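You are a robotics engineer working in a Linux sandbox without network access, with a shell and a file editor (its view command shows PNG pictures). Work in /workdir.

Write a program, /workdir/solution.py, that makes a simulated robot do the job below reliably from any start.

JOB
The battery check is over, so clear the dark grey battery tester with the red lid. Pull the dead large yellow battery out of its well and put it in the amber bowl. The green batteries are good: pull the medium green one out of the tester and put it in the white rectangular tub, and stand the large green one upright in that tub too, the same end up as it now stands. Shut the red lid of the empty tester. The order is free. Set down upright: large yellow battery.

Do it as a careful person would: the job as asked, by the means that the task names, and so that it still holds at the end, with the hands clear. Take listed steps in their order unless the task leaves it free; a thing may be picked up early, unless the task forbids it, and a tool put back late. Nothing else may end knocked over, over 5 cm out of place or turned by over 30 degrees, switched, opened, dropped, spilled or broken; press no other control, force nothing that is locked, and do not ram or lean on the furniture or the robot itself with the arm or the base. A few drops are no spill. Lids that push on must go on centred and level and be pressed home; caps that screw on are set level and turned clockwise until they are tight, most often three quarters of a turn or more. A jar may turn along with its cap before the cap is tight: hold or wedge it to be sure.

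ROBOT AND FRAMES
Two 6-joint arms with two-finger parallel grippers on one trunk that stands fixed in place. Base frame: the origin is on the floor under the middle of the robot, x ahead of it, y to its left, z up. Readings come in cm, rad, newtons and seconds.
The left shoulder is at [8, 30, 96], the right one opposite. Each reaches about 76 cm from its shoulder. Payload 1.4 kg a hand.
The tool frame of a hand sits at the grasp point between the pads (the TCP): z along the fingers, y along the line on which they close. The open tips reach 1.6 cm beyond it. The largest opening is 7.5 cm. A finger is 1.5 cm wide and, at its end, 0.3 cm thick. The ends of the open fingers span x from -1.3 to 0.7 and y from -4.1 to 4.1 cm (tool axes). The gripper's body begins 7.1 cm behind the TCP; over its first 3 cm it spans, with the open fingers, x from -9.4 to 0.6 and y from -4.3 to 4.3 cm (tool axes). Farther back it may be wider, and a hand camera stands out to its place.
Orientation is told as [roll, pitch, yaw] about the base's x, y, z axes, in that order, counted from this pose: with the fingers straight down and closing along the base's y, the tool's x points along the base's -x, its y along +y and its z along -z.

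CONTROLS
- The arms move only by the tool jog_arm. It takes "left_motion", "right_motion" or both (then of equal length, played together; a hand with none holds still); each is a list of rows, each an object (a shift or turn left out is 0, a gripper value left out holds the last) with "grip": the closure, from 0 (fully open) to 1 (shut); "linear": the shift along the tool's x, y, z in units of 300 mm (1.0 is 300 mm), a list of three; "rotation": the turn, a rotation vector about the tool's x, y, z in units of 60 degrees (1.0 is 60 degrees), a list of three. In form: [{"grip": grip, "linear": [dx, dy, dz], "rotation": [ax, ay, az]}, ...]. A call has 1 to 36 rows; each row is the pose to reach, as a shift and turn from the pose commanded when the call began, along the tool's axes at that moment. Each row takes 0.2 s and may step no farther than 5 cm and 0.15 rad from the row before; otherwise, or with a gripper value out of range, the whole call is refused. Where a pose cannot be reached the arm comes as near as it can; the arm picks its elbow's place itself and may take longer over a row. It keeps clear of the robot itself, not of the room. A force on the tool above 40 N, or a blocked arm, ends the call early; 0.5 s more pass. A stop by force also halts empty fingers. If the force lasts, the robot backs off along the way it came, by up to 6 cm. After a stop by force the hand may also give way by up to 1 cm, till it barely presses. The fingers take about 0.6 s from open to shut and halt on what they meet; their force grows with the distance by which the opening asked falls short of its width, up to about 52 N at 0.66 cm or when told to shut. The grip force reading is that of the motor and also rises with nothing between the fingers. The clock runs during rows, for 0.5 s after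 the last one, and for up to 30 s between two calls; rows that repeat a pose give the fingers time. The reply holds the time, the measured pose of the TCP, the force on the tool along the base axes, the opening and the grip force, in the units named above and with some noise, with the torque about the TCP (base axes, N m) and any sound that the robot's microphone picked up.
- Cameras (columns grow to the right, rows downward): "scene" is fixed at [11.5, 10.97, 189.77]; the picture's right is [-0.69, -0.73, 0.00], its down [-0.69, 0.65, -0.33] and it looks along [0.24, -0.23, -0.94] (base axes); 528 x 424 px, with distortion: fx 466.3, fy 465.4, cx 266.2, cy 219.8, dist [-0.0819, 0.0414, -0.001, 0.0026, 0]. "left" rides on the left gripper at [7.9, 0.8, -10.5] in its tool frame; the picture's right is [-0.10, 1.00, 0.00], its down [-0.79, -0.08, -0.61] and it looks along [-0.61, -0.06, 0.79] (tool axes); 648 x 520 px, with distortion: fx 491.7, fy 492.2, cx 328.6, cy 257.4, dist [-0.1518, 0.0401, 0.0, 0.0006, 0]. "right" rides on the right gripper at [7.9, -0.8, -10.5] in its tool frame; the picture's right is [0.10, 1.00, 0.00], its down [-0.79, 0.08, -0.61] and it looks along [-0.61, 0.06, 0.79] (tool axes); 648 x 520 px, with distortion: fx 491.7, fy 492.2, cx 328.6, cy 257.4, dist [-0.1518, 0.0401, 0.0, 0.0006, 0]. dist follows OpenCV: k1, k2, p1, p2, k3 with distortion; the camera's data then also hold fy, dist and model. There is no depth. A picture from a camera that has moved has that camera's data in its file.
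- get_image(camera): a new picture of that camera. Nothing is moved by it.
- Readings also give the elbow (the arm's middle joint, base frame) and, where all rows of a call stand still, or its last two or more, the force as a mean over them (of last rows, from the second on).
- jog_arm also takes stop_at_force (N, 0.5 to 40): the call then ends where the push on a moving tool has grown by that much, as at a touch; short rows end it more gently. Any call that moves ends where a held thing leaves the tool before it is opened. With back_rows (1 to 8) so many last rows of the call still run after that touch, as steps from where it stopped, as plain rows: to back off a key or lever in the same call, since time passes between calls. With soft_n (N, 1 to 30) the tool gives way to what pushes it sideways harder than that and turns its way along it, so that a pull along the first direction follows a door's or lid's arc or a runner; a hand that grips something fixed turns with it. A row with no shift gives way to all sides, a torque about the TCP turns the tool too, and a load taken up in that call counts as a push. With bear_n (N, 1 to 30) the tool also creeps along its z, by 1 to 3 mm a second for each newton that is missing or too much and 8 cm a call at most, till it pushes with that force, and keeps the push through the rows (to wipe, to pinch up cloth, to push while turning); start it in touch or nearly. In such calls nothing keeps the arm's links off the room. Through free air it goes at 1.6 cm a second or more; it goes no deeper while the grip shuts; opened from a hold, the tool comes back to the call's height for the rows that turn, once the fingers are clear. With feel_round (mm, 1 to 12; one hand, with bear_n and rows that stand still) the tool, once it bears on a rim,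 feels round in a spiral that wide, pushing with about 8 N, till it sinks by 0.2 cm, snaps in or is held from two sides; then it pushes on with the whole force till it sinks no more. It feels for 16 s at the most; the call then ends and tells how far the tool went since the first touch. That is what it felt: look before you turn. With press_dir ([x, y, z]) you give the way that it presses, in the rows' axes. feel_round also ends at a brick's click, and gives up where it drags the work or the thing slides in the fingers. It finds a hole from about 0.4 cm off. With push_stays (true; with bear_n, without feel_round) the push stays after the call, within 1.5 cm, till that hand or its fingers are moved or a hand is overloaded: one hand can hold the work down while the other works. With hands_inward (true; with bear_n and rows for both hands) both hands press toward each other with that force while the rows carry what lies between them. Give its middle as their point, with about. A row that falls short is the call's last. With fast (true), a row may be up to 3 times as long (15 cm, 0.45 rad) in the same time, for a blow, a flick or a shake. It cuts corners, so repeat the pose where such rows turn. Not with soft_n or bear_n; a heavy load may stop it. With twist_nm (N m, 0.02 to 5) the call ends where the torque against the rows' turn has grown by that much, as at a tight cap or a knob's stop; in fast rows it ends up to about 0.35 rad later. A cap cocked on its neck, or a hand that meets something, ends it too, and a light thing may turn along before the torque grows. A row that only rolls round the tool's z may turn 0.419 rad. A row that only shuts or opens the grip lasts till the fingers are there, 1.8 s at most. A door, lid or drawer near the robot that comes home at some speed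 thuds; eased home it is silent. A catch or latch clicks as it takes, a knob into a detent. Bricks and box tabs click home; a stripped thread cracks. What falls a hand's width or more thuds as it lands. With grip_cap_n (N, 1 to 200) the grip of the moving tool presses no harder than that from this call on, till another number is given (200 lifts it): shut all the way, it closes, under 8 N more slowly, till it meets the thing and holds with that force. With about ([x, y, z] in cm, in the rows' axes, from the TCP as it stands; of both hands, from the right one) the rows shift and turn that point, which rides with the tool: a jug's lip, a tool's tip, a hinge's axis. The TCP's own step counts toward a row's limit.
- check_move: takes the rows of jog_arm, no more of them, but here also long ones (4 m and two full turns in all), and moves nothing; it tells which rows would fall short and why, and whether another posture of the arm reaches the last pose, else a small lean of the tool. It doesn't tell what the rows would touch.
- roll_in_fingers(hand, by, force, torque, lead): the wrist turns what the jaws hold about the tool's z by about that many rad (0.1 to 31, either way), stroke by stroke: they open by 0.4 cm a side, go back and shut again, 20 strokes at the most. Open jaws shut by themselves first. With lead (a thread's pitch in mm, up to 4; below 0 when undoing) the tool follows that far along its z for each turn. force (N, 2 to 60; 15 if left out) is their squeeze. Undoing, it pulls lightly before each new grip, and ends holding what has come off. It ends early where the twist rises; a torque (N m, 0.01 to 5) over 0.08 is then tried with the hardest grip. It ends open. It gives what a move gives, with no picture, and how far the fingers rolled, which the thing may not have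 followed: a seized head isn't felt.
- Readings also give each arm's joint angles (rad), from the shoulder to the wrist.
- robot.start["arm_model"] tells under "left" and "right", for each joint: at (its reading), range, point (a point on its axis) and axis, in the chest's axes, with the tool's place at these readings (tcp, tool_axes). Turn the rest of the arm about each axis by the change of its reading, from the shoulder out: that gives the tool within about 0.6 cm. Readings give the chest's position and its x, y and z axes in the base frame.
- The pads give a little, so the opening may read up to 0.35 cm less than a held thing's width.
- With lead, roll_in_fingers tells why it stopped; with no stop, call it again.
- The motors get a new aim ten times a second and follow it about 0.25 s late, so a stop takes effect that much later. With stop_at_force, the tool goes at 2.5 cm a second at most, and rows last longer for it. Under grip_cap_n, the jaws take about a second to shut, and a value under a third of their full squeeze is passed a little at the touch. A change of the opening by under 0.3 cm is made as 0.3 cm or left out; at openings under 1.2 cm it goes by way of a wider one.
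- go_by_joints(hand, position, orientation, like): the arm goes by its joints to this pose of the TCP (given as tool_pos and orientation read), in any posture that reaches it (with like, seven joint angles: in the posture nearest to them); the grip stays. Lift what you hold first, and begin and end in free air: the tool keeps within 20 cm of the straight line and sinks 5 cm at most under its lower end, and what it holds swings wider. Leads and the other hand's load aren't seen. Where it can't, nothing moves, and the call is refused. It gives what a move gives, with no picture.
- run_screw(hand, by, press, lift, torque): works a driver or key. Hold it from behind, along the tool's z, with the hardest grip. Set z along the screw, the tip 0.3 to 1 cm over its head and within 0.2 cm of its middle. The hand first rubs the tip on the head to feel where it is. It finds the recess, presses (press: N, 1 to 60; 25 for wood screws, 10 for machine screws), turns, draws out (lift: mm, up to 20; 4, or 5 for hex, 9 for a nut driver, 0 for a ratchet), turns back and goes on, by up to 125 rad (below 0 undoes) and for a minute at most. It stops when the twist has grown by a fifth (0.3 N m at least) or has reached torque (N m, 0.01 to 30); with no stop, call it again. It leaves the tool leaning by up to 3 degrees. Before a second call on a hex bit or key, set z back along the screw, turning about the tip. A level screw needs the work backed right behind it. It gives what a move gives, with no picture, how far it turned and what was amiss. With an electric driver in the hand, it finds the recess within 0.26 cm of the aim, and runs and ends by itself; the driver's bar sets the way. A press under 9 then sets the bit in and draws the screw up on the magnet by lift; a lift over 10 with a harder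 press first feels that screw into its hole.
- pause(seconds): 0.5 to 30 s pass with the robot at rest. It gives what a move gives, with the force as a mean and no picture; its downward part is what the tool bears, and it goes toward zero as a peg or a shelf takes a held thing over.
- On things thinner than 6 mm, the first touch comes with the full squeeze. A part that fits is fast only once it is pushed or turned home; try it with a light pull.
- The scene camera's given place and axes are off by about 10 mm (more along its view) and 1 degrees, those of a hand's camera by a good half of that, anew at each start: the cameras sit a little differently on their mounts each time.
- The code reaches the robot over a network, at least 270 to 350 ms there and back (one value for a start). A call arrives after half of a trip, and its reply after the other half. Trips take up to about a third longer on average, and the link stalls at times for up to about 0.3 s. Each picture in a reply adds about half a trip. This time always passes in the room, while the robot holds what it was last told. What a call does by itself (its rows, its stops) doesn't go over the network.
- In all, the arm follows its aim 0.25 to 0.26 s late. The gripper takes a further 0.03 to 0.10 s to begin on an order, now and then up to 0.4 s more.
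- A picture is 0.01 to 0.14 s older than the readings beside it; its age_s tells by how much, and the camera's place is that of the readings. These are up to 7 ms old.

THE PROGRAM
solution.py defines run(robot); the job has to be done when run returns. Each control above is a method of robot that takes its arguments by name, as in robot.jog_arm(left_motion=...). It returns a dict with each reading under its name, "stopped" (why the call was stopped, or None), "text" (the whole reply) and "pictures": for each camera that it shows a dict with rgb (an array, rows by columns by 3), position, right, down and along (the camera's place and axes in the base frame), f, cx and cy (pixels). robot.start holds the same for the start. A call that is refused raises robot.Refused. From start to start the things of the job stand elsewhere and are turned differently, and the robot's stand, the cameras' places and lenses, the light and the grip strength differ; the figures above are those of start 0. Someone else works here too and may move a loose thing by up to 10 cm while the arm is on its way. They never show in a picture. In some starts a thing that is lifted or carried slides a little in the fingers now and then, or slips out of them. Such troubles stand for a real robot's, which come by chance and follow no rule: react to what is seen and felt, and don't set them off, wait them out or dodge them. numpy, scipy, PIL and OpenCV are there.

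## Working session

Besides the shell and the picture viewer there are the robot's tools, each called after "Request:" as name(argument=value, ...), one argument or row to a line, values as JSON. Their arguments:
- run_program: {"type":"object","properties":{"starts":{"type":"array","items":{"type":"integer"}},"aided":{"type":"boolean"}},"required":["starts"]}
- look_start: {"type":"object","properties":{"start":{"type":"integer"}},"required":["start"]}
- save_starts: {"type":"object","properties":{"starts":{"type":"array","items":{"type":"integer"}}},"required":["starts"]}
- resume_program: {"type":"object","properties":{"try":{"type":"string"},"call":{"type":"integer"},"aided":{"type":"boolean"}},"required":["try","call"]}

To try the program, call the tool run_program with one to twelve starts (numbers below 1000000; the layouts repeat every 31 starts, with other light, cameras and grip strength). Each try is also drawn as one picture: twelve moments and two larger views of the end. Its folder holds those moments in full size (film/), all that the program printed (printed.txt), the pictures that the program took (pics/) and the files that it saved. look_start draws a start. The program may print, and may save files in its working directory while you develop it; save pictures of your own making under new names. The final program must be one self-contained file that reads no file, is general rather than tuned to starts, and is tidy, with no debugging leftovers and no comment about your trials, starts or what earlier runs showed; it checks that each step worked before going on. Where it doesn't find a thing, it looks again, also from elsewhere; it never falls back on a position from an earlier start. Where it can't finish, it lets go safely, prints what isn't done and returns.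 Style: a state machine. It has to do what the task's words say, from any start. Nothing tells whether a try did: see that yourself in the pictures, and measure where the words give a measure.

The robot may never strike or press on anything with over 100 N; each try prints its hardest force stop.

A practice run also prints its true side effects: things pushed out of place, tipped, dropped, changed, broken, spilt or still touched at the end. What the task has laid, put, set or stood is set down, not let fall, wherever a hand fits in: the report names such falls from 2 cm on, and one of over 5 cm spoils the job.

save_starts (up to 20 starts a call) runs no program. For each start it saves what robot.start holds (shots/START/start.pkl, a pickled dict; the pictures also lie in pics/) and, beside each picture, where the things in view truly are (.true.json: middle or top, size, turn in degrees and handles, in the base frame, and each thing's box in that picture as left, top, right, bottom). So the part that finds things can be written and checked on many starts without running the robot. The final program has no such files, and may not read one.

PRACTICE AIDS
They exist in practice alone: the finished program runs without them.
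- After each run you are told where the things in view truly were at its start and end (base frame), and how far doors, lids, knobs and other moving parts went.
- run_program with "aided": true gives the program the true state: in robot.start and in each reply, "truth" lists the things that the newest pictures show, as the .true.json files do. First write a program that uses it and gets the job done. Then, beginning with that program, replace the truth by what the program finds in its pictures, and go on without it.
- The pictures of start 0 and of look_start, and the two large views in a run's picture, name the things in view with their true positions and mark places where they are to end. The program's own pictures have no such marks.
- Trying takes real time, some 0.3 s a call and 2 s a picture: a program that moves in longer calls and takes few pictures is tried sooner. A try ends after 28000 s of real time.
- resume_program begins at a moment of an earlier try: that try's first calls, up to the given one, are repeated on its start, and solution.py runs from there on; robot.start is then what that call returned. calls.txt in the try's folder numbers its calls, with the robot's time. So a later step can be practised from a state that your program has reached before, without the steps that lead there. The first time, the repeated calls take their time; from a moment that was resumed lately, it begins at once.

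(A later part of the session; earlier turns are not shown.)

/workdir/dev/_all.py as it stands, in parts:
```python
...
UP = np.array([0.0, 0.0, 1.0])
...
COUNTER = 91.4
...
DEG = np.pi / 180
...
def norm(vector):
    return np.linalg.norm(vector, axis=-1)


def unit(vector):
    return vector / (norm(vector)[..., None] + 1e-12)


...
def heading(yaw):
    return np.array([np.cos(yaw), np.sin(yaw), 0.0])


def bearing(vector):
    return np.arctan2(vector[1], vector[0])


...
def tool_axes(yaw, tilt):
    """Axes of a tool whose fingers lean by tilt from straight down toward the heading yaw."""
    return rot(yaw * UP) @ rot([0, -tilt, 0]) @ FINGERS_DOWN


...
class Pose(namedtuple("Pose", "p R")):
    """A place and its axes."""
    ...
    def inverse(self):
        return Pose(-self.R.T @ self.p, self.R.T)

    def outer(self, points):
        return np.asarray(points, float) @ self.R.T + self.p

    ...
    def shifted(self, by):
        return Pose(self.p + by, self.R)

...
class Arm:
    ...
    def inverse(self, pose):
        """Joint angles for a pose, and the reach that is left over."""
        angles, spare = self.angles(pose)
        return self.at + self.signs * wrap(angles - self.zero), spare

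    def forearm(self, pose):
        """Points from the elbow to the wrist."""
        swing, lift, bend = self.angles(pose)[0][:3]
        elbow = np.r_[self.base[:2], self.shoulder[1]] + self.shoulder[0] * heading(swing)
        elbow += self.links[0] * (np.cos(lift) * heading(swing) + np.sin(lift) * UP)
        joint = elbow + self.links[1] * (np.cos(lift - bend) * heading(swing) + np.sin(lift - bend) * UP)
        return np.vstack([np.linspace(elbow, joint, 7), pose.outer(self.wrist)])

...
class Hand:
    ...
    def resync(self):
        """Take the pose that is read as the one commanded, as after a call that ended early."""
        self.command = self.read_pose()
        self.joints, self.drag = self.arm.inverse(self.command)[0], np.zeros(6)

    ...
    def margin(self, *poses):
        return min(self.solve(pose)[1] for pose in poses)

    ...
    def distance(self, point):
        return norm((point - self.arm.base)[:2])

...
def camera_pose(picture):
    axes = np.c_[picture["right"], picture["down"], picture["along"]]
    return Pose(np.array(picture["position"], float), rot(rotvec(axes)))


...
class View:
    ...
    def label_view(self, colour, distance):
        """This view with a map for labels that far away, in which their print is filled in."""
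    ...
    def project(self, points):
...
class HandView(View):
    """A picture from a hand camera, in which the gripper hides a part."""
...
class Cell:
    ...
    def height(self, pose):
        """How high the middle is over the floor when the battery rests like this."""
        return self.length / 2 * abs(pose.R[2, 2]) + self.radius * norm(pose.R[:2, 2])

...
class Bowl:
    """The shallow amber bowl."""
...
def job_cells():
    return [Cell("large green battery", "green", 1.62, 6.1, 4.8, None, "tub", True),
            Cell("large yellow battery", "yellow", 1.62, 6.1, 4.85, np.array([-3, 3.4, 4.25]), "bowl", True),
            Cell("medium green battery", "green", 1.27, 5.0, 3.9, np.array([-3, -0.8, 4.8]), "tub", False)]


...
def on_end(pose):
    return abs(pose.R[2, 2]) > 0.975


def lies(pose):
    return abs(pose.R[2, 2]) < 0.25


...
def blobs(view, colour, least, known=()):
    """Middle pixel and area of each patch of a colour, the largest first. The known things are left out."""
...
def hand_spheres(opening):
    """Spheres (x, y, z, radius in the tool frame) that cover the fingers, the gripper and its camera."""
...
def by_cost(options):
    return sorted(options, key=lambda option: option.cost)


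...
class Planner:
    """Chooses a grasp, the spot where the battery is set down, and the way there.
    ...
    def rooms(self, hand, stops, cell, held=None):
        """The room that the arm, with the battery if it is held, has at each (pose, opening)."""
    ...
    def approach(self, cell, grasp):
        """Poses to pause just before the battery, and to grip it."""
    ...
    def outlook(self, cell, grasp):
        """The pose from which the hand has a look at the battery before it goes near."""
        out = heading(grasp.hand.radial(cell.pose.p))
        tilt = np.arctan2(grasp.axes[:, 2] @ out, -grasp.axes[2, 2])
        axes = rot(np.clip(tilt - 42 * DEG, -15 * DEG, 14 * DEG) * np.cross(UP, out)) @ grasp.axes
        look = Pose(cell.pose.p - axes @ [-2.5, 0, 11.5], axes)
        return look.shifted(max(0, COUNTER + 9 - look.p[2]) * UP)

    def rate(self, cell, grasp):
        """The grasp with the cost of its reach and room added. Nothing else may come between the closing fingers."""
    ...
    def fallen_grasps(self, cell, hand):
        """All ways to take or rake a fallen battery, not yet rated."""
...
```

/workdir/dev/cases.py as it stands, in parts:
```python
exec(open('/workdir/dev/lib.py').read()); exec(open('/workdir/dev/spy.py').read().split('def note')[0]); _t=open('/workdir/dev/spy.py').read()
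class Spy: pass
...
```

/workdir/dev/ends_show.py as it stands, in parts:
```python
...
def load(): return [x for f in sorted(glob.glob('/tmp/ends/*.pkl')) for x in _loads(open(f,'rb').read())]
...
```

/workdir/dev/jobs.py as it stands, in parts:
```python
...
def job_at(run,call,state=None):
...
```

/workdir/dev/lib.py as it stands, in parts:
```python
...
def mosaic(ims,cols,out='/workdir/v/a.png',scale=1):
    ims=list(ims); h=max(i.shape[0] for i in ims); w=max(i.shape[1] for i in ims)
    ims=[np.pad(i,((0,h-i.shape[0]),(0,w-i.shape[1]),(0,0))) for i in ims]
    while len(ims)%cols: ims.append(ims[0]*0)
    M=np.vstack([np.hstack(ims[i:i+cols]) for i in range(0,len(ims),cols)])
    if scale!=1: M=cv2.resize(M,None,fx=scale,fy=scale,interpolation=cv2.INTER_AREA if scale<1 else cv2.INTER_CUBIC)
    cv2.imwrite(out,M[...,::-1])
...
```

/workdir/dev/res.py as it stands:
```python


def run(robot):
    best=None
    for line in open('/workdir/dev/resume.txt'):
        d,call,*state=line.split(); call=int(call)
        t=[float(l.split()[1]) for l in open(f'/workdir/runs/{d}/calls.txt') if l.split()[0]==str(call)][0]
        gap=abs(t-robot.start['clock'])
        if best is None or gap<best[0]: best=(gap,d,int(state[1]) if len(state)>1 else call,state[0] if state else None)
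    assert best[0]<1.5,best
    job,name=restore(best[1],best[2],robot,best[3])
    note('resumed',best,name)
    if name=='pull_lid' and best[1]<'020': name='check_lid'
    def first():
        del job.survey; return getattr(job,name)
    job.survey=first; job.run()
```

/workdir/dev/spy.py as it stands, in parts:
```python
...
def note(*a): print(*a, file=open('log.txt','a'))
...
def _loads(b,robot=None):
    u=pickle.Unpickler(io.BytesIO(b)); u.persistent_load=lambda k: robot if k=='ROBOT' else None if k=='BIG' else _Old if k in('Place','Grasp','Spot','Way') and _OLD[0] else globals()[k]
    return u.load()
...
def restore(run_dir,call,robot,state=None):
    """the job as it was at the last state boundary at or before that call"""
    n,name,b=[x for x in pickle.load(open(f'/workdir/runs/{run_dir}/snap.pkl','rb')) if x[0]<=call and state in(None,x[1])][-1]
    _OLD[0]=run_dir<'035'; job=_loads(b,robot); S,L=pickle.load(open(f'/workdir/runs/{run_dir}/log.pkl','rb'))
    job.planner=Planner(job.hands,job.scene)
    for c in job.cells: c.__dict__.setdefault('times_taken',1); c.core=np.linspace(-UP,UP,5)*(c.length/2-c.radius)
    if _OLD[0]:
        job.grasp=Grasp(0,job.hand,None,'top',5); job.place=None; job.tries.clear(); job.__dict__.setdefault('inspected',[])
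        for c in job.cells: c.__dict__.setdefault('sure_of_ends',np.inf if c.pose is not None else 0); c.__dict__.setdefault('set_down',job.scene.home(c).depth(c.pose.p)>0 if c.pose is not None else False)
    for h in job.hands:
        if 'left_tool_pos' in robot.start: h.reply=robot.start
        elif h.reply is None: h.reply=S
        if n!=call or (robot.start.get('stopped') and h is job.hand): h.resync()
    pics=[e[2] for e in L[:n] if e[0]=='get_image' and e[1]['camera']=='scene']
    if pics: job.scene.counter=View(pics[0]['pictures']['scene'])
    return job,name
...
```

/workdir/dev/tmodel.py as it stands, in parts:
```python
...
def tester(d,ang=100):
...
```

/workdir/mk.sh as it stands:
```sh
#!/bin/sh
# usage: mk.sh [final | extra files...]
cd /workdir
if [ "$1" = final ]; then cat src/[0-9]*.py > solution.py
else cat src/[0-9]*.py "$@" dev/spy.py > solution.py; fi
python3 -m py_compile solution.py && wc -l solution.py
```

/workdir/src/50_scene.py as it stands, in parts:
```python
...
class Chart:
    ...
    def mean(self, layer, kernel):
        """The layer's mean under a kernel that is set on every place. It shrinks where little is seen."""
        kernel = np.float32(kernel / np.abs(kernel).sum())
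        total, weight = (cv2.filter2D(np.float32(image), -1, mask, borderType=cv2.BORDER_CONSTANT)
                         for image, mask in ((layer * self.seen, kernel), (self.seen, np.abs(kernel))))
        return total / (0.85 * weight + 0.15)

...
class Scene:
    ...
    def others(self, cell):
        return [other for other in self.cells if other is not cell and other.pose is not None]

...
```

View /workdir/runs/056_start22/film.png

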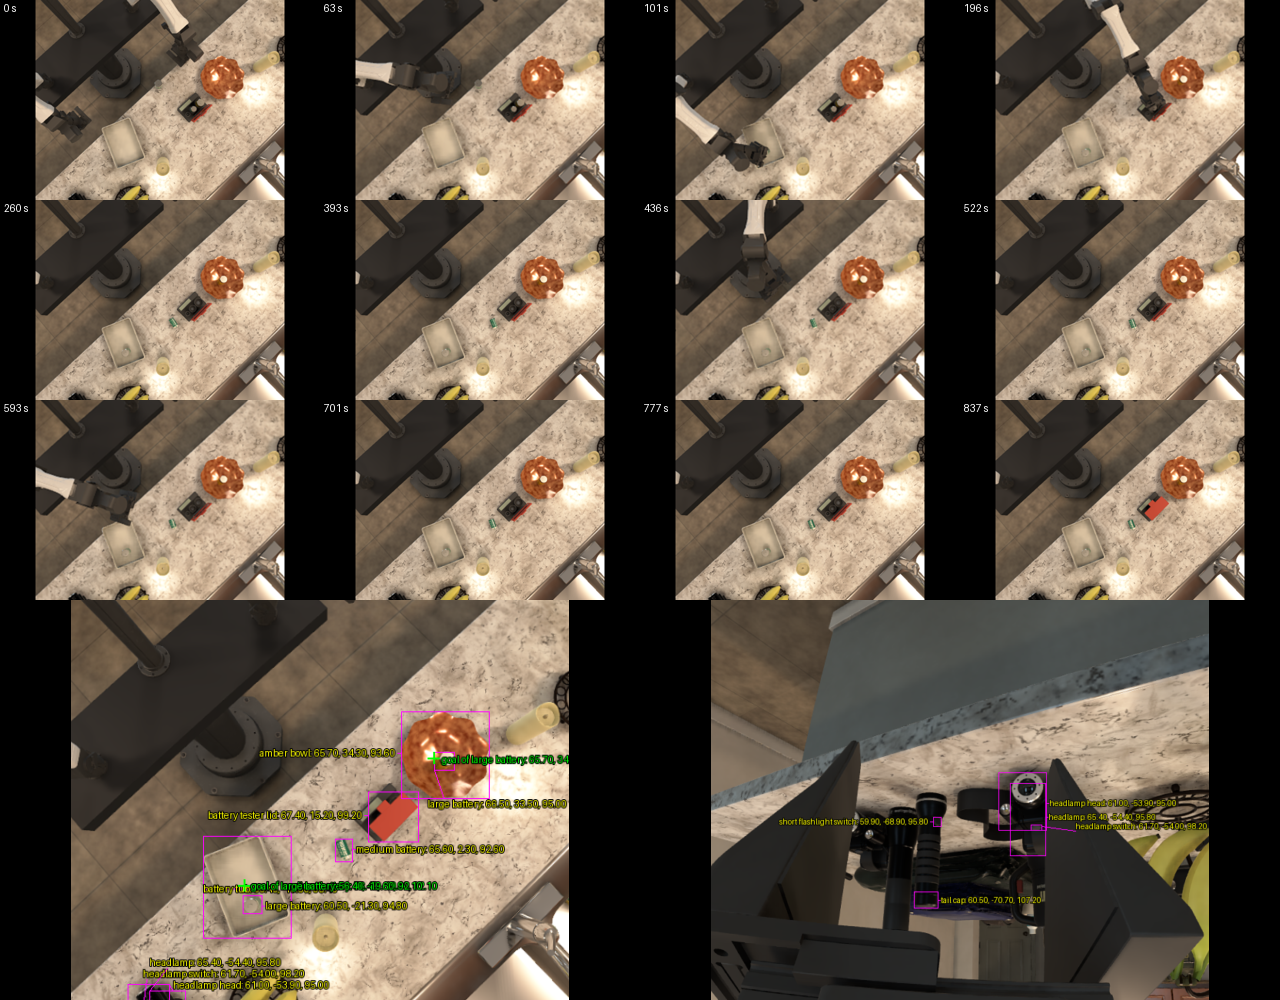

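```bash
cd /workdir && cat dev/resume.txt | tail -3; python3 - <<'EOF'
import pickle
print([(n,s) for n,s,_ in pickle.load(open('/workdir/runs/057_start22/snap.pkl','rb'))])
s=open('/workdir/dev/res.py').read()
s=s.replace("best=(gap,d,int(state[1]) if len(state)>1 else call,state[0] if state else None)","best=(gap,state[2] if len(state)>2 else d,int(state[1]) if len(state)>1 else call,state[0] if state else None,state[3] if len(state)>3 else None)")
s=s.replace("    note('resumed',best,name)\n","    note('resumed',best,name)\n    if best[4]:\n        name=best[4]\n        for h in job.hands: h.resync()\n")
open('/workdir/dev/res.py','w').write(s)
s=open('/workdir/dev/spy.py').read()
s=s.replace("    job.planner=Planner(job.hands,job.scene)\n","    job.planner=Planner(job.hands,job.scene); job.__dict__.setdefault('missing',[]); job.scene.bowl.rims=Bowl().rims\n")
open('/workdir/dev/spy.py','w').write(s)
EOF
```

```text
049_start38 37 lift
[(0, 'survey'), (7, 'calibrate'), (18, 'choose'), (18, 'search'), (25, 'choose'), (25, 'aim'), (29, 'reach'), (35, 'close'), (36, 'lift'), (39, 'carry'), (45, 'lower'), (52, 'release'), (54, 'verify'), (58, 'choose'), (59, 'aim'), (63, 'reach'), (75, 'close'), (76, 'lift'), (80, 'carry'), (85, 'lower'), (90, 'release'), (92, 'verify'), (96, 'choose'), (96, 'aim'), (100, 'reach'), (111, 'close'), (112, 'lift'), (115, 'carry'), (119, 'lower'), (127, 'release'), (129, 'verify'), (133, 'choose'), (133, 'check_lid'), (135, 'pull_lid'), (138, 'press_lid'), (145, 'check_lid'), (148, 'choose'), (148, 'inspect'), (158, 'finish')]
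```

```bash
cd /workdir && echo "056_start22 118 carry 115 057_start22 recover" > dev/resume.txt && ./mk.sh dev/res.py
```

```text
2164 solution.py
```

Request:
resume_program(
  try="056_start22",
  call=118,
  aided=true,
)

```text
start 22: the program ran to its end; ended at 591 s after 164 calls; force stops 0; side effects: none; picture: runs/063_start22/film.png
truly, at the start (base frame, cm): large battery middle [67.0, 18.4, 95.6], turned -90.0 degrees; amber bowl middle [65.7, 34.3, 93.6], turned -100.0 degrees; medium battery middle [67.0, 14.2, 96.2], turned -90.0 degrees; battery tub middle [56.4, -19.6, 93.4], turned 159.0 degrees; large battery middle [47.6, 10.7, 94.4], turned 9.0 degrees; battery tester lid middle [70.4, 15.0, 101.3], turned to 100.0 degrees (shut 0.0, open 100.0); battery tester middle [66.2, 15.0, 95.0], turned -90.0 degrees; headlamp head middle [61.0, -53.9, 95.0], turned to 0.0 degrees (shut 0.0, open 60.0); headlamp switch middle [61.7, -54.0, 98.2], slid to -0.0 (shut 0.0, open 0.2); led candle middle [74.1, 52.4, 99.4], turned 10.0 degrees; headlamp middle [65.4, -54.4, 95.8], turned -96.0 degrees
truly, at the end (base frame, cm): large battery middle [66.5, 33.5, 95.0], turned -74.0 degrees; amber bowl middle [65.7, 34.3, 93.6], turned -100.0 degrees; medium battery middle [54.6, -18.5, 93.1], turned 8.0 degrees; battery tub middle [56.4, -19.6, 93.4], turned 159.0 degrees; large battery middle [60.5, -21.3, 94.8], turned -3.0 degrees; battery tester lid middle [67.3, 15.2, 99.2], turned to -0.0 degrees (shut 0.0, open 100.0); headlamp switch middle [61.7, -54.0, 98.2], slid to -0.0 (shut 0.0, open 0.2); headlamp head middle [61.0, -53.9, 95.0], turned to 0.0 degrees (shut 0.0, open 60.0); tail cap middle [60.5, -70.7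, 107.2], turned -160.0 degrees; short flashlight switch middle [59.9, -68.9, 95.8], slid to -0.0 (shut 0.0, open 0.2); headlamp middle [65.4, -54.4, 95.8], turned -96.0 degrees
truly, parts that move: battery tester lid turns from 0 (shut) to 100 (open) degrees: 100 at the start, -0 to 100 on the way, -0 at the end; headlamp head turns from 0 (shut) to 60 (open) degrees: 0 at the start, 0 to 0 on the way, 0 at the end; headlamp switch slides from 0 (shut) to 2 (open) mm: -0 at the start, -0 to -0 on the way, -0 at the end; tap lever turns from 0 (shut) to 35 (open) degrees: 0 at the start, 0 to 0 on the way, 0 at the end; short flashlight switch slides from 0 (shut) to 2 (open) mm: -0 at the start, -0 to -0 on the way, -0 at the end; two-way radio one key slides from 0 (shut) to 1 (open) mm: -0 at the start, -0 to -0 on the way, -0 at the end; two-way radio four key slides from 0 (shut) to 1 (open) mm: -0 at the start, -0 to -0 on the way, -0 at the end; two-way radio weather key slides from 0 (shut) to 2 (open) mm: -0 at the start, -0 to -0 on the way, -0 at the end
examine: the medium green battery is not where it was
The job is done.
```

```bash
cd /workdir && grep -v 'read=' runs/063_start22/log.txt | cut -c1-200 | awk '!/     fit/ || 1' | head -220
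```

```text
resumed (0.0, '057_start22', 115, 'carry', 'recover') carry
== recover medium green battery 
== survey medium green battery 
[5] pic scene bowl[65.7, 34.3, 93.6] large[60.5, -21.3, 94.8] large[66.5, 33.5, 95.0] lid[70.0, 15.3, 101.3]a100.0 medium[65.6, 3.5, 92.7]t90 tub[56.4, -19.6, 93.4]
     find_bowl 0.76 [66.75 35.25] 0
     find_tub 0.64 [ 56.75 -18.75] 160
     find_tester 0.89 [70.54 16.05] 1
== calibrate  
== choose  
== search medium green battery 
[6] pic scene 
     patches [array([65.93,  3.94])]
[8] pic left tester[65.8, 15.1, 95.0]
[10] pic left 
[13] pic right 
     fit [67.56  4.22 93.08] up=[-0.01 -0.    1.  ] f=0.25 
     fit [65.3   3.21 94.02] up=[ 0.  0. -1.] f=0.27 
     fit [67.25  4.62 91.87] up=[ 0.98 -0.19  0.04] f=0.68 
     fit [67.21  4.6  91.9 ] up=[ 0.98 -0.19  0.04] f=0.64 
     fit [66.52  4.97 91.65] up=[-0.98  0.21 -0.05] f=0.74 
     fit [66.46  4.94 91.68] up=[-0.98  0.2  -0.05] f=0.71 
     fit [66.43  2.78 93.6 ] up=[-0.06 -0.77  0.64] f=0.43 
     fit [62.95  1.94 94.64] up=[0.03 0.66 0.75] f=0.37 
     fit [65.26  4.12 94.33] up=[-0.54  0.13  0.83] f=0.14 
     fit [63.01  2.5  95.15] up=[-0.36  0.41  0.84] f=0.37 
     end_evidence -0.09
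== choose medium green battery 
== examine medium green battery 
[15] pic right 
     fit [65.87  4.05 91.3 ] up=[ 0.99 -0.14 -0.02] f=0.74 
     end_evidence 0.02
[17] pic right 
     fit [66.65  4.81 91.55] up=[ 0.98 -0.18  0.02] f=0.69 
     end_evidence -0.02
[19] pic right 
     fit [68.73  5.41 91.02] up=[ 0.97 -0.24  0.08] f=0.72 
     end_evidence 0.1
[21] pic right 
     fit [72.66  4.51 90.48] up=[ 0.97 -0.22  0.1 ] f=0.55 
     end_evidence -0.11
[23] pic right 
     fit [73.02  4.52 90.02] up=[ 0.96 -0.24  0.11] f=0.59 
     end_evidence -0.11
!! SETBACK examine the medium green battery is not where it was
== recover medium green battery 
== survey medium green battery 
[25] pic scene 
     find_bowl 0.76 [66.75 35.25] 0
     find_tub 0.64 [ 56.75 -18.75] 160
     find_tester 0.90 [70.54 16.06] 1
== calibrate  
== choose  
== search medium green battery 
[26] pic scene 
     patches [array([65.95,  3.92])]
[28] pic left 
     fit [67.9   3.29 93.14] up=[-0.02 -0.    1.  ] f=0.27 
     fit [66.52  4.64 93.69] up=[ 0.01  0.   -1.  ] f=0.26 
     fit [67.08  3.38 92.33] up=[ 0.98 -0.18  0.05] f=0.73 
     fit [67.05  3.41 92.35] up=[ 0.98 -0.18  0.05] f=0.74 
     fit [66.38  3.2  92.03] up=[-0.98  0.16 -0.07] f=0.81 
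     fit [66.36  3.23 92.04] up=[-0.98  0.16 -0.07] f=0.82 
     fit [64.45  6.98 94.48] up=[-0.04 -0.68  0.73] f=0.44 
     fit [64.32  7.02 94.69] up=[-0.43 -0.04  0.9 ] f=0.34 
     fit [66.62  4.91 93.49] up=[-0.15 -0.78 -0.61] f=0.47 
     fit [65.18  4.67 94.72] up=[-0.58  0.07  0.81] f=0.35 
     end_evidence -0.24
== choose medium green battery 
== examine medium green battery 
[30] pic left 
     fit [67.85  2.73 91.85] up=[ 0.99 -0.13  0.07] f=0.74 
     end_evidence 0.03
[32] pic left 
     fit [67.76  2.89 92.03] up=[ 0.99 -0.15  0.06] f=0.66 
     end_evidence 0.22
[34] pic left 
     fit [68.48  4.26 91.22] up=[ 0.98 -0.18  0.03] f=0.47 
     end_evidence 0.05
[36] pic left 
     fit [68.85  3.46 91.48] up=[ 0.98 -0.17  0.07] f=0.59 
     end_evidence 0.04
[38] pic left 
     fit [68.03  4.01 91.72] up=[ 0.98 -0.18  0.04] f=0.59 
     end_evidence 0.03
== choose medium green battery 
     plan ('medium green battery', ('left', 'rake', 12.2))
== aim medium green battery rake o0.0 left t 175 tilt 60 yaw -23 slope 49 skew 34 at [68.03  4.01 91.72] up [ 0.98 -0.18  0.04]
[41] pic left 
     fit [66.79  4.32 92.56] up=[ 0.99 -0.16  0.04] f=0.68 
     end_evidence 0.7
== rake medium green battery 
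== survey medium green battery 
[51] pic scene medium[64.5, 0.5, 92.7]t90
     find_bowl 0.76 [66.75 35.25] 0
     find_tub 0.64 [ 56.75 -18.75] 156
     find_tester 0.90 [70.54 16.06] 1
== calibrate  
== choose  
== search medium green battery 
[52] pic scene 
     patches [array([64.51,  1.25])]
[54] pic left 
[56] pic left 
[58] pic left 
[61] pic right 
     fit [63.55  0.54 94.68] up=[0. 0. 1.] f=0.32 
     fit [63.64  0.7  94.85] up=[-0.   -0.01 -1.  ] f=0.49 
     fit [67.22  0.73 92.4 ] up=[ 0.65 -0.76  0.06] f=0.72 
     fit [67.25  0.73 92.39] up=[ 0.64 -0.76  0.06] f=0.72 
     fit [66.53  1.55 92.34] up=[-0.64  0.77 -0.06] f=0.80 
     fit [66.55  1.55 92.33] up=[-0.64  0.77 -0.06] f=0.81 
     fit [64.02  0.11 93.4 ] up=[ 0.49  0.69 -0.53] f=0.36 
     fit [63.88  0.88 94.49] up=[ 0.48 -0.55 -0.68] f=0.54 
     fit [64.18  1.01 94.34] up=[-0.41  0.21  0.89] f=0.33 
     fit [64.53 -0.6  93.72] up=[-0.41 -0.68  0.6 ] f=0.33 
     end_evidence -0.02
== choose medium green battery 
== examine medium green battery 
[63] pic right 
     fit [65.33  1.22 91.79] up=[ 0.67 -0.74  0.01] f=0.83 
     end_evidence 0.43
[65] pic right 
     fit [65.87  1.32 91.95] up=[ 0.62 -0.78  0.07] f=0.69 
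     end_evidence 0.48
== choose medium green battery 
     plan ('medium green battery', ('right', 'rake', 9.6))
== aim medium green battery rake o0.0 right t -96 tilt 55 yaw 28 slope -55 skew 10 at [65.87  1.32 91.95] up [ 0.62 -0.78  0.07]
[68] pic right 
     fit [65.16  1.67 92.47] up=[ 0.68 -0.74 -0.  ] f=0.78 
     end_evidence 0.38
== rake medium green battery 
== survey medium green battery 
[79] pic scene medium[62.9, -0.8, 92.6]t90
     find_bowl 0.76 [66.75 35.25] 0
     find_tub 0.64 [ 56.75 -18.75] 160
     find_tester 0.90 [70.54 16.06] 1
== calibrate  
== choose  
== search medium green battery 
[80] pic scene 
     patches [array([63.51,  0.34])]
[82] pic left 
     fit [66.44 -3.93 92.19] up=[-0. -0. -1.] f=0.32 
     fit [62.85  0.41 94.32] up=[ 0.   -0.01  1.  ] f=0.28 
     fit [63.81 -0.77 91.99] up=[-0.64  0.76 -0.05] f=0.68 
     fit [64.65 -1.76 91.94] up=[ 0.64 -0.76  0.05] f=0.53 
     fit [64.63 -1.73 91.95] up=[ 0.65 -0.76  0.05] f=0.52 
     fit [63.84 -0.81 91.97] up=[-0.64  0.76 -0.06] f=0.68 
     fit [65.   -1.65 93.95] up=[-0.27  0.46  0.85] f=0.36 
     fit [64.75  0.31 93.75] up=[-0.02  0.87  0.48] f=0.25 
     fit [62.67  0.94 93.55] up=[ 0.62 -0.73  0.28] f=0.48 
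     fit [62.16  1.57 93.9 ] up=[ 0.63 -0.7   0.34] f=0.46 
     end_evidence -0.08
== choose medium green battery 
== examine medium green battery 
[84] pic left 
     fit [64.09 -0.4  91.94] up=[ 0.65 -0.76  0.02] f=0.78 
     end_evidence 0.25
[87] pic right 
     fit [63.57  0.14 91.74] up=[ 0.65 -0.76  0.01] f=0.87 
     end_evidence 0.59
== choose medium green battery 
     plan ('medium green battery', ('right', 'rake', 8.2))
== aim medium green battery rake o0.0 right t -99 tilt 45 yaw 28 slope -45 skew 9 at [63.57  0.14 91.74] up [ 0.65 -0.76  0.01]
[90] pic right 
     fit [63.52  0.23 92.47] up=[ 0.66 -0.75  0.  ] f=0.83 
     end_evidence 0.66
== rake medium green battery 
== survey medium green battery 
[97] pic scene medium[59.2, -3.6, 92.7]t90
     find_bowl 0.75 [66.75 35.25] 0
     find_tub 0.64 [ 56.75 -18.75] 156
     find_tester 0.90 [70.54 16.06] 1
== calibrate  
== choose  
== search medium green battery 
[98] pic scene 
     patches [array([59.69, -2.42])]
[100] pic right 
     fit [ 60.93 -21.13  95.21] up=[0. 0. 1.] f=0.85 
     end_evidence 0.54
     fit [59.73 -2.94 92.7 ] up=[ 0.02 -0.01 -1.  ] f=0.27 
     fit [60.44 -2.71 93.26] up=[-0.01  0.02  1.  ] f=0.24 
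     fit [59.32 -2.26 92.79] up=[-0.55  0.83 -0.03] f=0.79 
     fit [59.41 -2.26 92.74] up=[-0.55  0.84 -0.03] f=0.80 
     fit [59.87 -3.13 92.84] up=[ 0.56 -0.83  0.02] f=0.76 
     fit [59.36 -2.26 92.77] up=[-0.55  0.83 -0.03] f=0.79 
     fit [58.63 -3.1  93.52] up=[-0.82 -0.24  0.52] f=0.57 
     fit [59.3  -3.23 93.17] up=[ 0.26  0.85 -0.46] f=0.45 
     fit [59.4  -2.25 94.16] up=[-0.33  0.25  0.91] f=0.24 
     fit [56.92 -2.91 94.16] up=[0.45 0.32 0.84] f=0.44 
     end_evidence -0.1
== choose medium green battery 
== examine medium green battery 
[102] pic right 
     fit [59.88 -3.12 92.3 ] up=[ 0.54 -0.84  0.03] f=0.93 
     end_evidence 0.47
[104] pic right 
     fit [59.79 -3.01 91.89] up=[ 0.56 -0.83  0.01] f=0.86 
     end_evidence 0.34
== choose medium green battery 
     plan ('medium green battery', ('right', 'ends', 3.6))
== aim medium green battery ends o7.5 right t 131 tilt 45 yaw 27 slope 0 skew 83 at [59.79 -3.01 91.89] up [ 0.56 -0.83  0.01]
[107] pic right 
     fit [59.69 -2.7  92.49] up=[ 0.56 -0.83  0.01] f=0.81 
     end_evidence 0.43
== reach medium green battery 
[110] pic right 
     fit [59.42 -2.33 92.65] up=[ 0.55 -0.83  0.01] f=0.63 tool [0.87 0.51 3.67]
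     end_evidence 0.8
[116] pic right 
     fit [59.4  -2.44 92.69] up=[ 0.56 -0.83  0.01] f=0.63 tool [ 1.04 -0.06  3.78]
     end_evidence 0.88
== close medium green battery 
== lift medium green battery 
[122] pic right medium[59.1, -3.6, 95.2]t91
     fit [59.5  -2.47 95.19] up=[ 0.46 -0.89 -0.01] f=0.73 tool [ 0.05 -0.03  1.07]
== carry medium green battery 
[123] pic scene 
     find_tub 0.61 [ 57.   -18.75] 156
```

```bash
cd /workdir && cat dev/drop.py dev/jobs.py; cat > dev/t3.py <<'EOF'
exec(open('/workdir/dev/lib.py').read())
spy=open('/workdir/dev/spy.py').read(); exec(spy)
rows=[]
for d in sorted(os.listdir('/workdir/runs')):
    f=f'/workdir/runs/{d}/sights.pkl'
    if not os.path.exists(f) or d<'036': continue
    try: S=[_loads(b) for b in pickle.load(open(f,'rb'))]
    except Exception as e: print(d,e); continue
    snaps=[(n,s) for n,s,_ in pickle.load(open(f'/workdir/runs/{d}/snap.pkl','rb'))]
    def state(n): return [s for k,s in snaps if k<n][-1]
    best={}
    for s in S:
        k=(s['n'],s['cell'])
        if k not in best or s['found']+0.1*lies(s['pose'])+0.16*on_end(s['pose'])>best[k]['found']+0.1*lies(best[k]['pose'])+0.16*on_end(best[k]['pose']): best[k]=s
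    S=sorted(best.values(),key=lambda s:s['n']); pend={}
    for s in S:
        st=state(s['n']); c=s['cell']
        if st in('search','examine','calibrate') and s['found']>0.5: pend.setdefault(c,[]).append((st,s))
        elif st=='aim' and s['found']>0.55:
            for st0,p in pend.pop(c,[]):
                P,Q=p['pose'],s['pose']; cell=[x for x in job_cells() if x.name==c][0]
                lab=lambda P:P.outer([0,0,(cell.label-cell.length)/2])
                if norm(P.p-Q.p)>9 or abs(P.R[:,2]@Q.R[:,2])<0.9: continue
                fl=Q.p[2]-cell.height(Q)
                if abs(fl-91.5)>1.0: continue
                ray=P.p-p['camera'].p; t=(91.4+cell.height(P)-P.p[2])/ray[2]
                out=unit(ray*[1,1,0])
                rows.append((on_end(Q),st0=='examine',norm(ray),(lab(P)-lab(Q))@out,(lab(P)+t*ray-lab(Q))@out,(lab(P)+0.6*t*ray-lab(Q))@out,P.p[2]-91.4-cell.height(P),fl-91.4))
        elif st in('rake','lift','close'): pend.pop(c,None)
R=np.array(rows,float)
for e in(0,1):
  for x in(0,1):
    r=R[(R[:,0]==e)&(R[:,1]==x)]
    if len(r): print('on_end',e,'examine',x,len(r),'dist',r[:,2].mean().round(1),'mean',r[:,3:].mean(0),'sd',r[:,3:].std(0),'p90',np.percentile(np.abs(r[:,3:]),90,axis=0))
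EOF
python3 dev/t3.py
```

```text
# ---- practice fixture: stage a fallen battery by opening the fingers on the way
import pickle as _pk
_route=Planner.route; _DROP={}; _RNG=[None]
def _route2(self,cell,hand,held,down):
    way=_route(self,cell,hand,held,down)
    if _RNG[0] is None: _RNG[0]=np.random.default_rng(int(hand.robot.start['pictures']['scene']['rgb'].sum())+SEED)
    g=_RNG[0]
    if _DROP.get(cell.name,0)>=1 or g.random()>(0.5 if cell.name.startswith('medium') else 1): 
        _DROP[cell.name]=1; return way
    _DROP[cell.name]=1
    poses=[hand.goal]
    for p in way: poses+=poses[-1].steps_to(p,1.5,0.08)
    k=int(len(poses)*g.uniform(0.15,1)); lean=g.uniform(5,30)*DEG*heading(g.uniform(0,6.28))
    last=poses[k].turned(lean,poses[k].p)
    if hand.margin(last)<1: last=poses[k]
    hand.move(*poses[1:k],last)
    note('!! staged drop',cell.name,(hand.pose@held).p)
    hand.grip(6.5); hand.grip(0)
    raise Setback('staged drop')
Planner.route=_route2
SEED=1
exec(open('/workdir/dev/lib.py').read())
import io
def job_at(run,call,state=None):
    S,L=pickle.load(open(f'/workdir/runs/{run}/log.pkl','rb')); robot=Fake(S)
    n,name,b=[x for x in pickle.load(open(f'/workdir/runs/{run}/snap.pkl','rb')) if x[0]<=call and state in(None,x[1])][-1]
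    u=pickle.Unpickler(io.BytesIO(b)); u.persistent_load=lambda k: robot if k=='ROBOT' else None if k=='BIG' else globals()[k]
    job=u.load(); tried=job.planner; job.planner=Planner(job.hands,job.scene)
    for h in job.hands:
        if h.reply is None: h.reply=S
    pics=[e[2] for e in L[:n] if e[0]=='get_image' and e[1]['camera']=='scene']
    job.scene.counter=View(pics[0]['pictures']['scene'])
    return job,n,L
on_end 0 examine 0 40 dist 32.7 mean [ 0.5   0.45  0.47 -0.02  0.22] sd [1.17 1.27 1.19 0.44 0.44] p90 [2.08 2.53 2.3  0.57 0.9 ]
on_end 0 examine 1 46 dist 35.7 mean [ 0.6  -0.25  0.09 -0.41 -0.07] sd [1.4  1.1  0.98 0.75 0.35] p90 [2.08 1.89 1.76 1.27 0.44]
on_end 1 examine 0 107 dist 28.7 mean [-0.03 -0.27 -0.18 -0.17  0.09] sd [0.44 0.48 0.42 0.24 0.19] p90 [0.57 0.83 0.66 0.4  0.29]
on_end 1 examine 1 7 dist 44.4 mean [0.55 1.68 1.23 0.39 0.12] sd [0.26 0.8  0.45 0.33 0.4 ] p90 [0.89 2.79 1.83 0.82 0.71]
```

```bash
cd /workdir && cat > dev/t4.py <<'EOF'
exec(open('/workdir/dev/jobs.py').read())
job,n,L=job_at('063_start22',42,'rake'); cell=job.cells[2]; P=job.planner
print(cell.pose.p,cell.pose.R[:,2], job.tester.pose.p)
for h in job.hands:
    G=[P.rate(cell,g) for g in P.fallen_grasps(cell,h)]
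    for kind in('side','ends','rake'):
        g=by_cost([g for g in G if g.kind==kind])
        print(h.side,kind,len(g),sum(x.cost<np.inf for x in g),round(h.distance(cell.pose.p),1))
        for x in g[:3]:
            A=x.axes; b,gr=P.approach(cell,x)
            print('    ',round(x.cost,1),f"tilt {np.arccos(-A[2,2])/DEG:.0f} yaw {bearing(A[:,2])/DEG:.0f} slope {np.arcsin(A[2,1])/DEG:.0f} o{x.opening:.1f} margin grip {h.margin(gr):.1f} before {h.margin(b):.1f} look {h.margin(P.outlook(cell,x)):.1f} up3 {h.margin(gr.shifted(3*UP)):.1f}",P.rooms(h,[(gr,x.opening),(b,x.opening)],cell),x.push)
h=job.hands[0]
for tilt in range(30,86,5):
    for z in (1.3,2.5,4):
        d=max([d for d in np.arange(50,80,0.25) if h.margin(Pose(h.arm.base*[1,1,0]+d*heading(-0.4)+(COUNTER+z)*UP,tool_axes(-0.4,tilt*DEG)))>0.4],default=0)
        pose=Pose(h.arm.base*[1,1,0]+d*heading(-0.4)+(COUNTER+z)*UP,tool_axes(-0.4,tilt*DEG))
        sp=hand_spheres(4.2); pts=pose.outer(sp[:,:3]); fa=h.arm.forearm(pose)
        print(f'tilt {tilt} z {z}: d {d} body {(pts[:,2]-sp[:,3]-COUNTER)[sp[:,2]<-4].min():.1f} arm {fa[:,2].min()-3.5-COUNTER:.1f}',end=' | ')
    print()
EOF
python3 dev/t4.py
```

```text
[66.79  4.32 92.56] [ 0.99 -0.16  0.04] [70.54 16.06 91.4 ]
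left side 349 37 66.0
     16.7 tilt 55 yaw -23 slope -10 o3.6 margin grip 2.0 before 2.8 look 1.6 up3 1.1 [-0.72  1.74] None
     19.6 tilt 55 yaw -23 slope 0 o4.7 margin grip 1.8 before 2.5 look 1.5 up3 0.8 [-1.06  1.59] None
     19.8 tilt 56 yaw -11 slope 6 o4.3 margin grip 1.5 before 2.1 look 1.0 up3 0.6 [-1.08  1.53] None
left ends 77 0 66.0
     inf tilt 40 yaw 67 slope -4 o7.5 margin grip -17.9 before -19.1 look -15.7 up3 -18.9 [0.83 1.88] None
     inf tilt 40 yaw 67 slope 4 o7.5 margin grip -19.1 before -20.0 look -16.5 up3 -19.7 [1.59 2.68] None
     inf tilt 30 yaw 67 slope -3 o7.5 margin grip -17.5 before -18.7 look -14.1 up3 -18.5 [2.14 4.6 ] None
left rake 294 65 66.0
     11.4 tilt 55 yaw -23 slope -45 o0.0 margin grip 3.8 before 2.9 look 2.9 up3 2.9 [1.24 3.25] [-0.16 -0.99  0.  ]
     11.6 tilt 60 yaw -23 slope -49 o0.0 margin grip 5.6 before 4.7 look 5.0 up3 4.7 [0.92 2.97] [-0.16 -0.99  0.  ]
     11.6 tilt 60 yaw -23 slope 49 o0.0 margin grip 5.5 before 4.7 look 4.9 up3 4.7 [2.28 3.97] [-0.16 -0.99  0.  ]
right side 353 5 69.8
     47.8 tilt 65 yaw 18 slope 7 o5.3 margin grip 2.5 before 3.6 look 3.2 up3 1.7 [-3.58 -1.26] None
     49.9 tilt 65 yaw 18 slope 7 o4.5 margin grip 2.4 before 3.6 look 3.2 up3 1.6 [-3.62 -1.31] None
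     52.9 tilt 67 yaw 8 slope -8 o4.3 margin grip 1.4 before 2.4 look 1.7 up3 0.7 [-3.85 -1.59] None
right ends 41 0 69.8
     inf tilt 10 yaw 119 slope 5 o7.5 margin grip -22.7 before -23.9 look -16.7 up3 -23.6 [-1.97 -0.96] None
     inf tilt 10 yaw 119 slope 7 o7.5 margin grip -23.4 before -24.7 look -17.0 up3 -24.4 [-1.14 -0.46] None
     inf tilt 0 yaw 0 slope 0 o7.5 margin grip -22.6 before -23.7 look -16.4 up3 -23.5 [-2.04 -1.78] None
right rake 294 26 69.8
     11.6 tilt 65 yaw 29 slope 52 o0.0 margin grip 3.5 before 2.8 look 4.6 up3 2.8 [1.12 4.12] [-0.16 -0.99  0.  ]
     11.7 tilt 60 yaw 29 slope -60 o0.0 margin grip 3.7 before 3.0 look 3.4 up3 3.0 [2.03 4.67] [-0.16 -0.99  0.  ]
     12.2 tilt 60 yaw 29 slope 49 o0.0 margin grip 1.9 before 1.1 look 2.1 up3 1.1 [2.28 4.92] [-0.16 -0.99  0.  ]
tilt 30 z 1.3: d 55.75 body 4.6 arm 14.4 | tilt 30 z 2.5: d 55.25 body 5.8 arm 15.6 | tilt 30 z 4: d 54.5 body 7.3 arm 17.1 | 
tilt 35 z 1.3: d 58.0 body 3.5 arm 14.0 | tilt 35 z 2.5: d 57.5 body 4.7 arm 15.2 | tilt 35 z 4: d 56.75 body 6.2 arm 16.7 | 
tilt 40 z 1.3: d 60.25 body 2.3 arm 13.4 | tilt 40 z 2.5: d 59.75 body 3.5 arm 14.6 | tilt 40 z 4: d 59.25 body 5.0 arm 16.1 | 
tilt 45 z 1.3: d 62.5 body 1.1 arm 12.7 | tilt 45 z 2.5: d 62.0 body 2.3 arm 13.9 | tilt 45 z 4: d 61.5 body 3.8 arm 15.4 | 
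tilt 50 z 1.3: d 64.75 body -0.2 arm 11.9 | tilt 50 z 2.5: d 64.25 body 1.0 arm 13.1 | tilt 50 z 4: d 63.75 body 2.5 arm 14.6 | 
tilt 55 z 1.3: d 66.75 body -1.4 arm 10.9 | tilt 55 z 2.5: d 66.25 body -0.2 arm 12.1 | tilt 55 z 4: d 65.75 body 1.3 arm 13.6 | 
tilt 60 z 1.3: d 68.5 body -2.6 arm 9.9 | tilt 60 z 2.5: d 68.25 body -1.4 arm 11.1 | tilt 60 z 4: d 67.75 body 0.1 arm 12.6 | 
tilt 65 z 1.3: d 70.25 body -3.9 arm 8.8 | tilt 65 z 2.5: d 70.0 body -2.7 arm 10.0 | tilt 65 z 4: d 69.5 body -1.2 arm 11.5 | 
tilt 70 z 1.3: d 71.75 body -5.1 arm 7.6 | tilt 70 z 2.5: d 71.5 body -3.9 arm 8.8 | tilt 70 z 4: d 71.25 body -2.4 arm 10.3 | 
tilt 75 z 1.3: d 73.0 body -6.3 arm 6.4 | tilt 75 z 2.5: d 73.0 body -5.1 arm 7.6 | tilt 75 z 4: d 72.75 body -3.6 arm 9.1 | 
tilt 80 z 1.3: d 74.25 body -7.4 arm 5.0 | tilt 80 z 2.5: d 74.0 body -6.2 arm 6.2 | tilt 80 z 4: d 73.75 body -4.7 arm 7.7 | 
tilt 85 z 1.3: d 75.0 body -8.5 arm 3.6 | tilt 85 z 2.5: d 75.0 body -7.3 arm 4.8 | tilt 85 z 4: d 74.75 body -5.8 arm 6.3 | 
```

```bash
cd /workdir && cat > dev/pv.py <<'EOF'
# pv.py RUN n n n ... : the pictures of these calls, upright
exec(open('/workdir/dev/lib.py').read())
S,L=pickle.load(open(f'/workdir/runs/{sys.argv[1]}/log.pkl','rb')); ims=[]
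for n in map(int,sys.argv[2:]):
    name,kw,rep=L[n-1]; im=rep['pictures'][kw['camera']]['rgb']
    im=(255*(im/255.)**0.8).astype(np.uint8)
    if kw['camera']!='scene': im=np.ascontiguousarray(im[::-1,::-1])
    cv2.putText(im,f"{n} {kw['camera']}",(5,im.shape[0]-10),0,0.8,(255,0,255),2); ims.append(im)
mosaic(ims,3,scale=0.77)
EOF
python3 dev/pv.py 063_start22 8 10 13 54 56 58; grep -A12 "== rake" runs/063_start22/log.txt | grep "read=\|rake" | cut -c1-150
```

```text
== rake medium green battery 
[43] l t=305 n=3 read=[66.06  4.33 96.61] F=[-11.4   5.3  -1.3] w=0.0 gf=37.9  
[44] l t=306 n=1 read=[66.17  4.22 96.62] F=[ 2.1 -0.1  1.2] w=0.0 gf=37.8  
[45] l t=308 n=1 read=[66.15  4.12 96.46] F=[-6.8  4.1  0.4] w=0.0 gf=37.3  
[46] l t=309 n=1 read=[65.99  4.13 95.95] F=[ 1.1 -1.   2.1] w=0.0 gf=38.2  
[47] l t=315 n=25 read=[65.77  0.11 94.26] F=[-10.8   8.1  -0.1] w=0.0 gf=37.4  
[48] l t=317 n=7 read=[63.97  0.52 97.91] F=[ 1.3 -0.6 -3.5] w=0.0 gf=38.0  
[49] l t=319 n=5 read=[ 61.31   1.77 105.39] F=[ 7.7 -5.4  1.1] w=7.51 gf=0.0  
[50] l t=325 n=26 read=[ 25.48  41.49 108.28] F=[0.5 0.7 0.6] w=7.51 gf=0.1  
== rake medium green battery 
[70] r t=372 n=3 read=[65.5   0.08 96.36] F=[-5.2 -3.1 -0.9] w=0.0 gf=37.3  
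[71] r t=373 n=1 read=[65.33 -0.11 95.57] F=[2.1 1.  1.8] w=0.0 gf=36.8  
[72] r t=374 n=1 read=[65.19 -0.35 95.13] F=[5.  3.3 2.1] w=0.0 gf=36.4  
[73] r t=376 n=1 read=[65.12 -0.53 94.72] F=[-9.5 -5.7 -0.1] w=0.0 gf=37.1  
[74] r t=377 n=1 read=[65.03 -0.49 94.44] F=[2.7 0.7 0.8] w=0.0 gf=37.0  
[75] r t=383 n=26 read=[62.1  -2.96 93.03] F=[9.3 5.2 1.4] w=0.0 gf=36.6  
[76] r t=386 n=7 read=[60.42 -3.93 96.55] F=[-1.5 -0.7 -3.6] w=0.0 gf=37.0  
[77] r t=388 n=5 read=[ 57.79  -5.35 104.62] F=[-0.6 -0.7 -2.5] w=7.45 gf=0.1  
[78] r t=395 n=33 read=[ 26.3  -43.66 107.87] F=[ 2.2 -0.4  3. ] w=7.45 gf=0.0  
== rake medium green battery 
[92] r t=435 n=3 read=[63.27 -1.83 95.29] F=[-6.2 -3.8 -1.3] w=0.0 gf=43.5  
[93] r t=441 n=26 read=[60.53 -4.34 93.4 ] F=[5.4 4.1 1.5] w=0.0 gf=43.2  
[94] r t=443 n=7 read=[58.65 -5.51 97.17] F=[-1.9 -1.3 -3.2] w=0.0 gf=42.9  
[95] r t=445 n=5 read=[ 56.17  -6.77 104.88] F=[-1.1 -1.  -4. ] w=7.51 gf=0.0  
[96] r t=452 n=33 read=[ 26.34 -43.61 107.96] F=[ 1.5 -0.1  1.5] w=7.51 gf=0.1  
```

View /workdir/v/a.png

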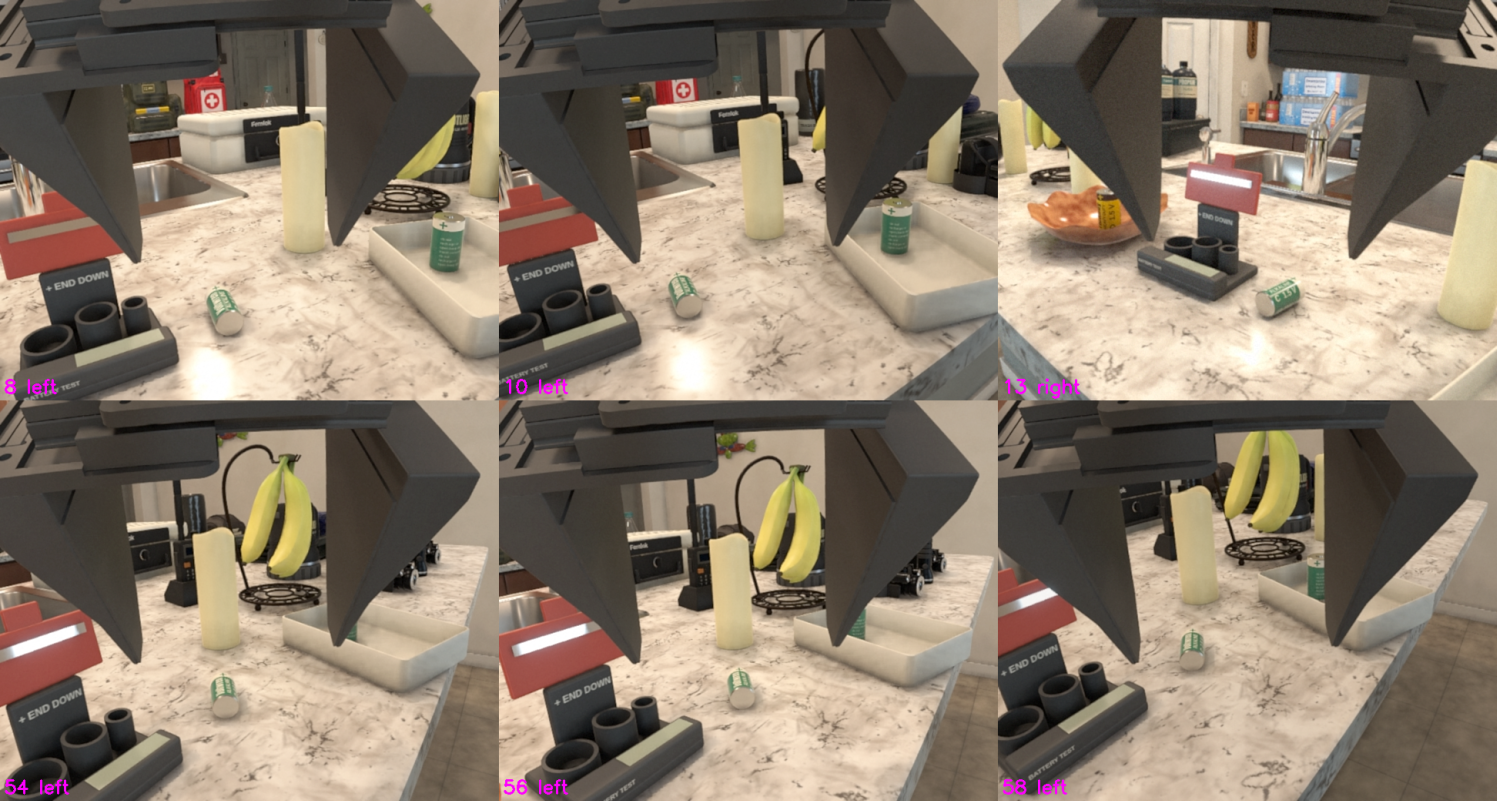

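```bash
cd /workdir && cat > dev/t5.py <<'EOF'
exec(open('/workdir/dev/jobs.py').read())
ims=[]
for n in (8,10,13,54,56,58):
    job,_,L=job_at('063_start22',n-1); name,kw,rep=L[n-1]; h=job.hands[kw['camera']=='right']; h.reply=L[n-2][2]
    pic=rep['pictures'][kw['camera']]; v=HandView(pic,h,h.arm.inverse(camera_pose(pic)@h.told_mount.inverse())[0]); cell=job.cells[2]
    P=np.array([66.25,4.4,92.7]) if n<50 else np.array([64.8,2.1,92.7]); u=v.project(P).astype(int)
    full=2*cell.radius*cell.label*(v.focal[0]/norm(P-v.camera.p))**2
    print(n,u,round(full),[(p.astype(int),a) for p,a in blobs(v,'green',10,job.scene.others(cell)) if norm(p-u)<50])
    s=np.s_[u[1]-50:u[1]+50,u[0]-50:u[0]+50]
    lv=v.label_view('green',norm(P-v.camera.p))
    g=lambda m:np.uint8(255*np.clip(np.dstack([m[s]]*3),0,1))
    ims+=[pic['rgb'][s],g(v.maps['green']),g(lv.maps['green']+0.5)]
    r,gg,b=np.moveaxis(v.image/(v.image.max(2,keepdims=True)+12),2,0); x=(gg-r-1.5*np.maximum(b-gg,0))[s]
    print('    ',np.percentile(x,[10,50,90,93,95,97,99]),[(x>t).sum() for t in(0.0,0.03,0.06,0.09,0.13)])
mosaic(ims,9,scale=1.7)
EOF
python3 dev/t5.py
```

```text
8 [360 115] 1856 [(array([360, 123]), np.int32(300))]
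     [-0.13 -0.11 -0.02  0.04  0.08  0.12  0.22] [np.int64(890), np.int64(733), np.int64(588), np.int64(456), np.int64(283)]
10 [411 135] 1628 [(array([403, 147]), np.int32(166)), (array([421, 139]), np.int32(73))]
     [-0.13 -0.12 -0.07 -0.01  0.05  0.11  0.19] [np.int64(674), np.int64(565), np.int64(467), np.int64(360), np.int64(229)]
13 [282 138] 1561 [(array([276, 134]), np.int32(722)), (array([267, 152]), np.int32(24))]
     [-0.12 -0.1   0.05  0.11  0.15  0.21  0.28] [np.int64(1182), np.int64(1102), np.int64(979), np.int64(837), np.int64(600)]
54 [360 128] 1687 [(array([351, 145]), np.int32(175)), (array([369, 142]), np.int32(88))]
     [-0.13 -0.12 -0.09 -0.04  0.02  0.1   0.19] [np.int64(564), np.int64(488), np.int64(408), np.int64(320), np.int64(224)]
56 [333 139] 1491 [(array([328, 155]), np.int32(128)), (array([345, 152]), np.int32(86))]
     [-0.13 -0.12 -0.1  -0.06 -0.02  0.07  0.16] [np.int64(447), np.int64(384), np.int64(319), np.int64(240), np.int64(161)]
58 [400 188] 1452 [(array([390, 203]), np.int32(195)), (array([406, 206]), np.int32(11))]
     [-0.13 -0.12 -0.1  -0.05 -0.    0.08  0.17] [np.int64(499), np.int64(422), np.int64(354), np.int64(258), np.int64(182)]
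```

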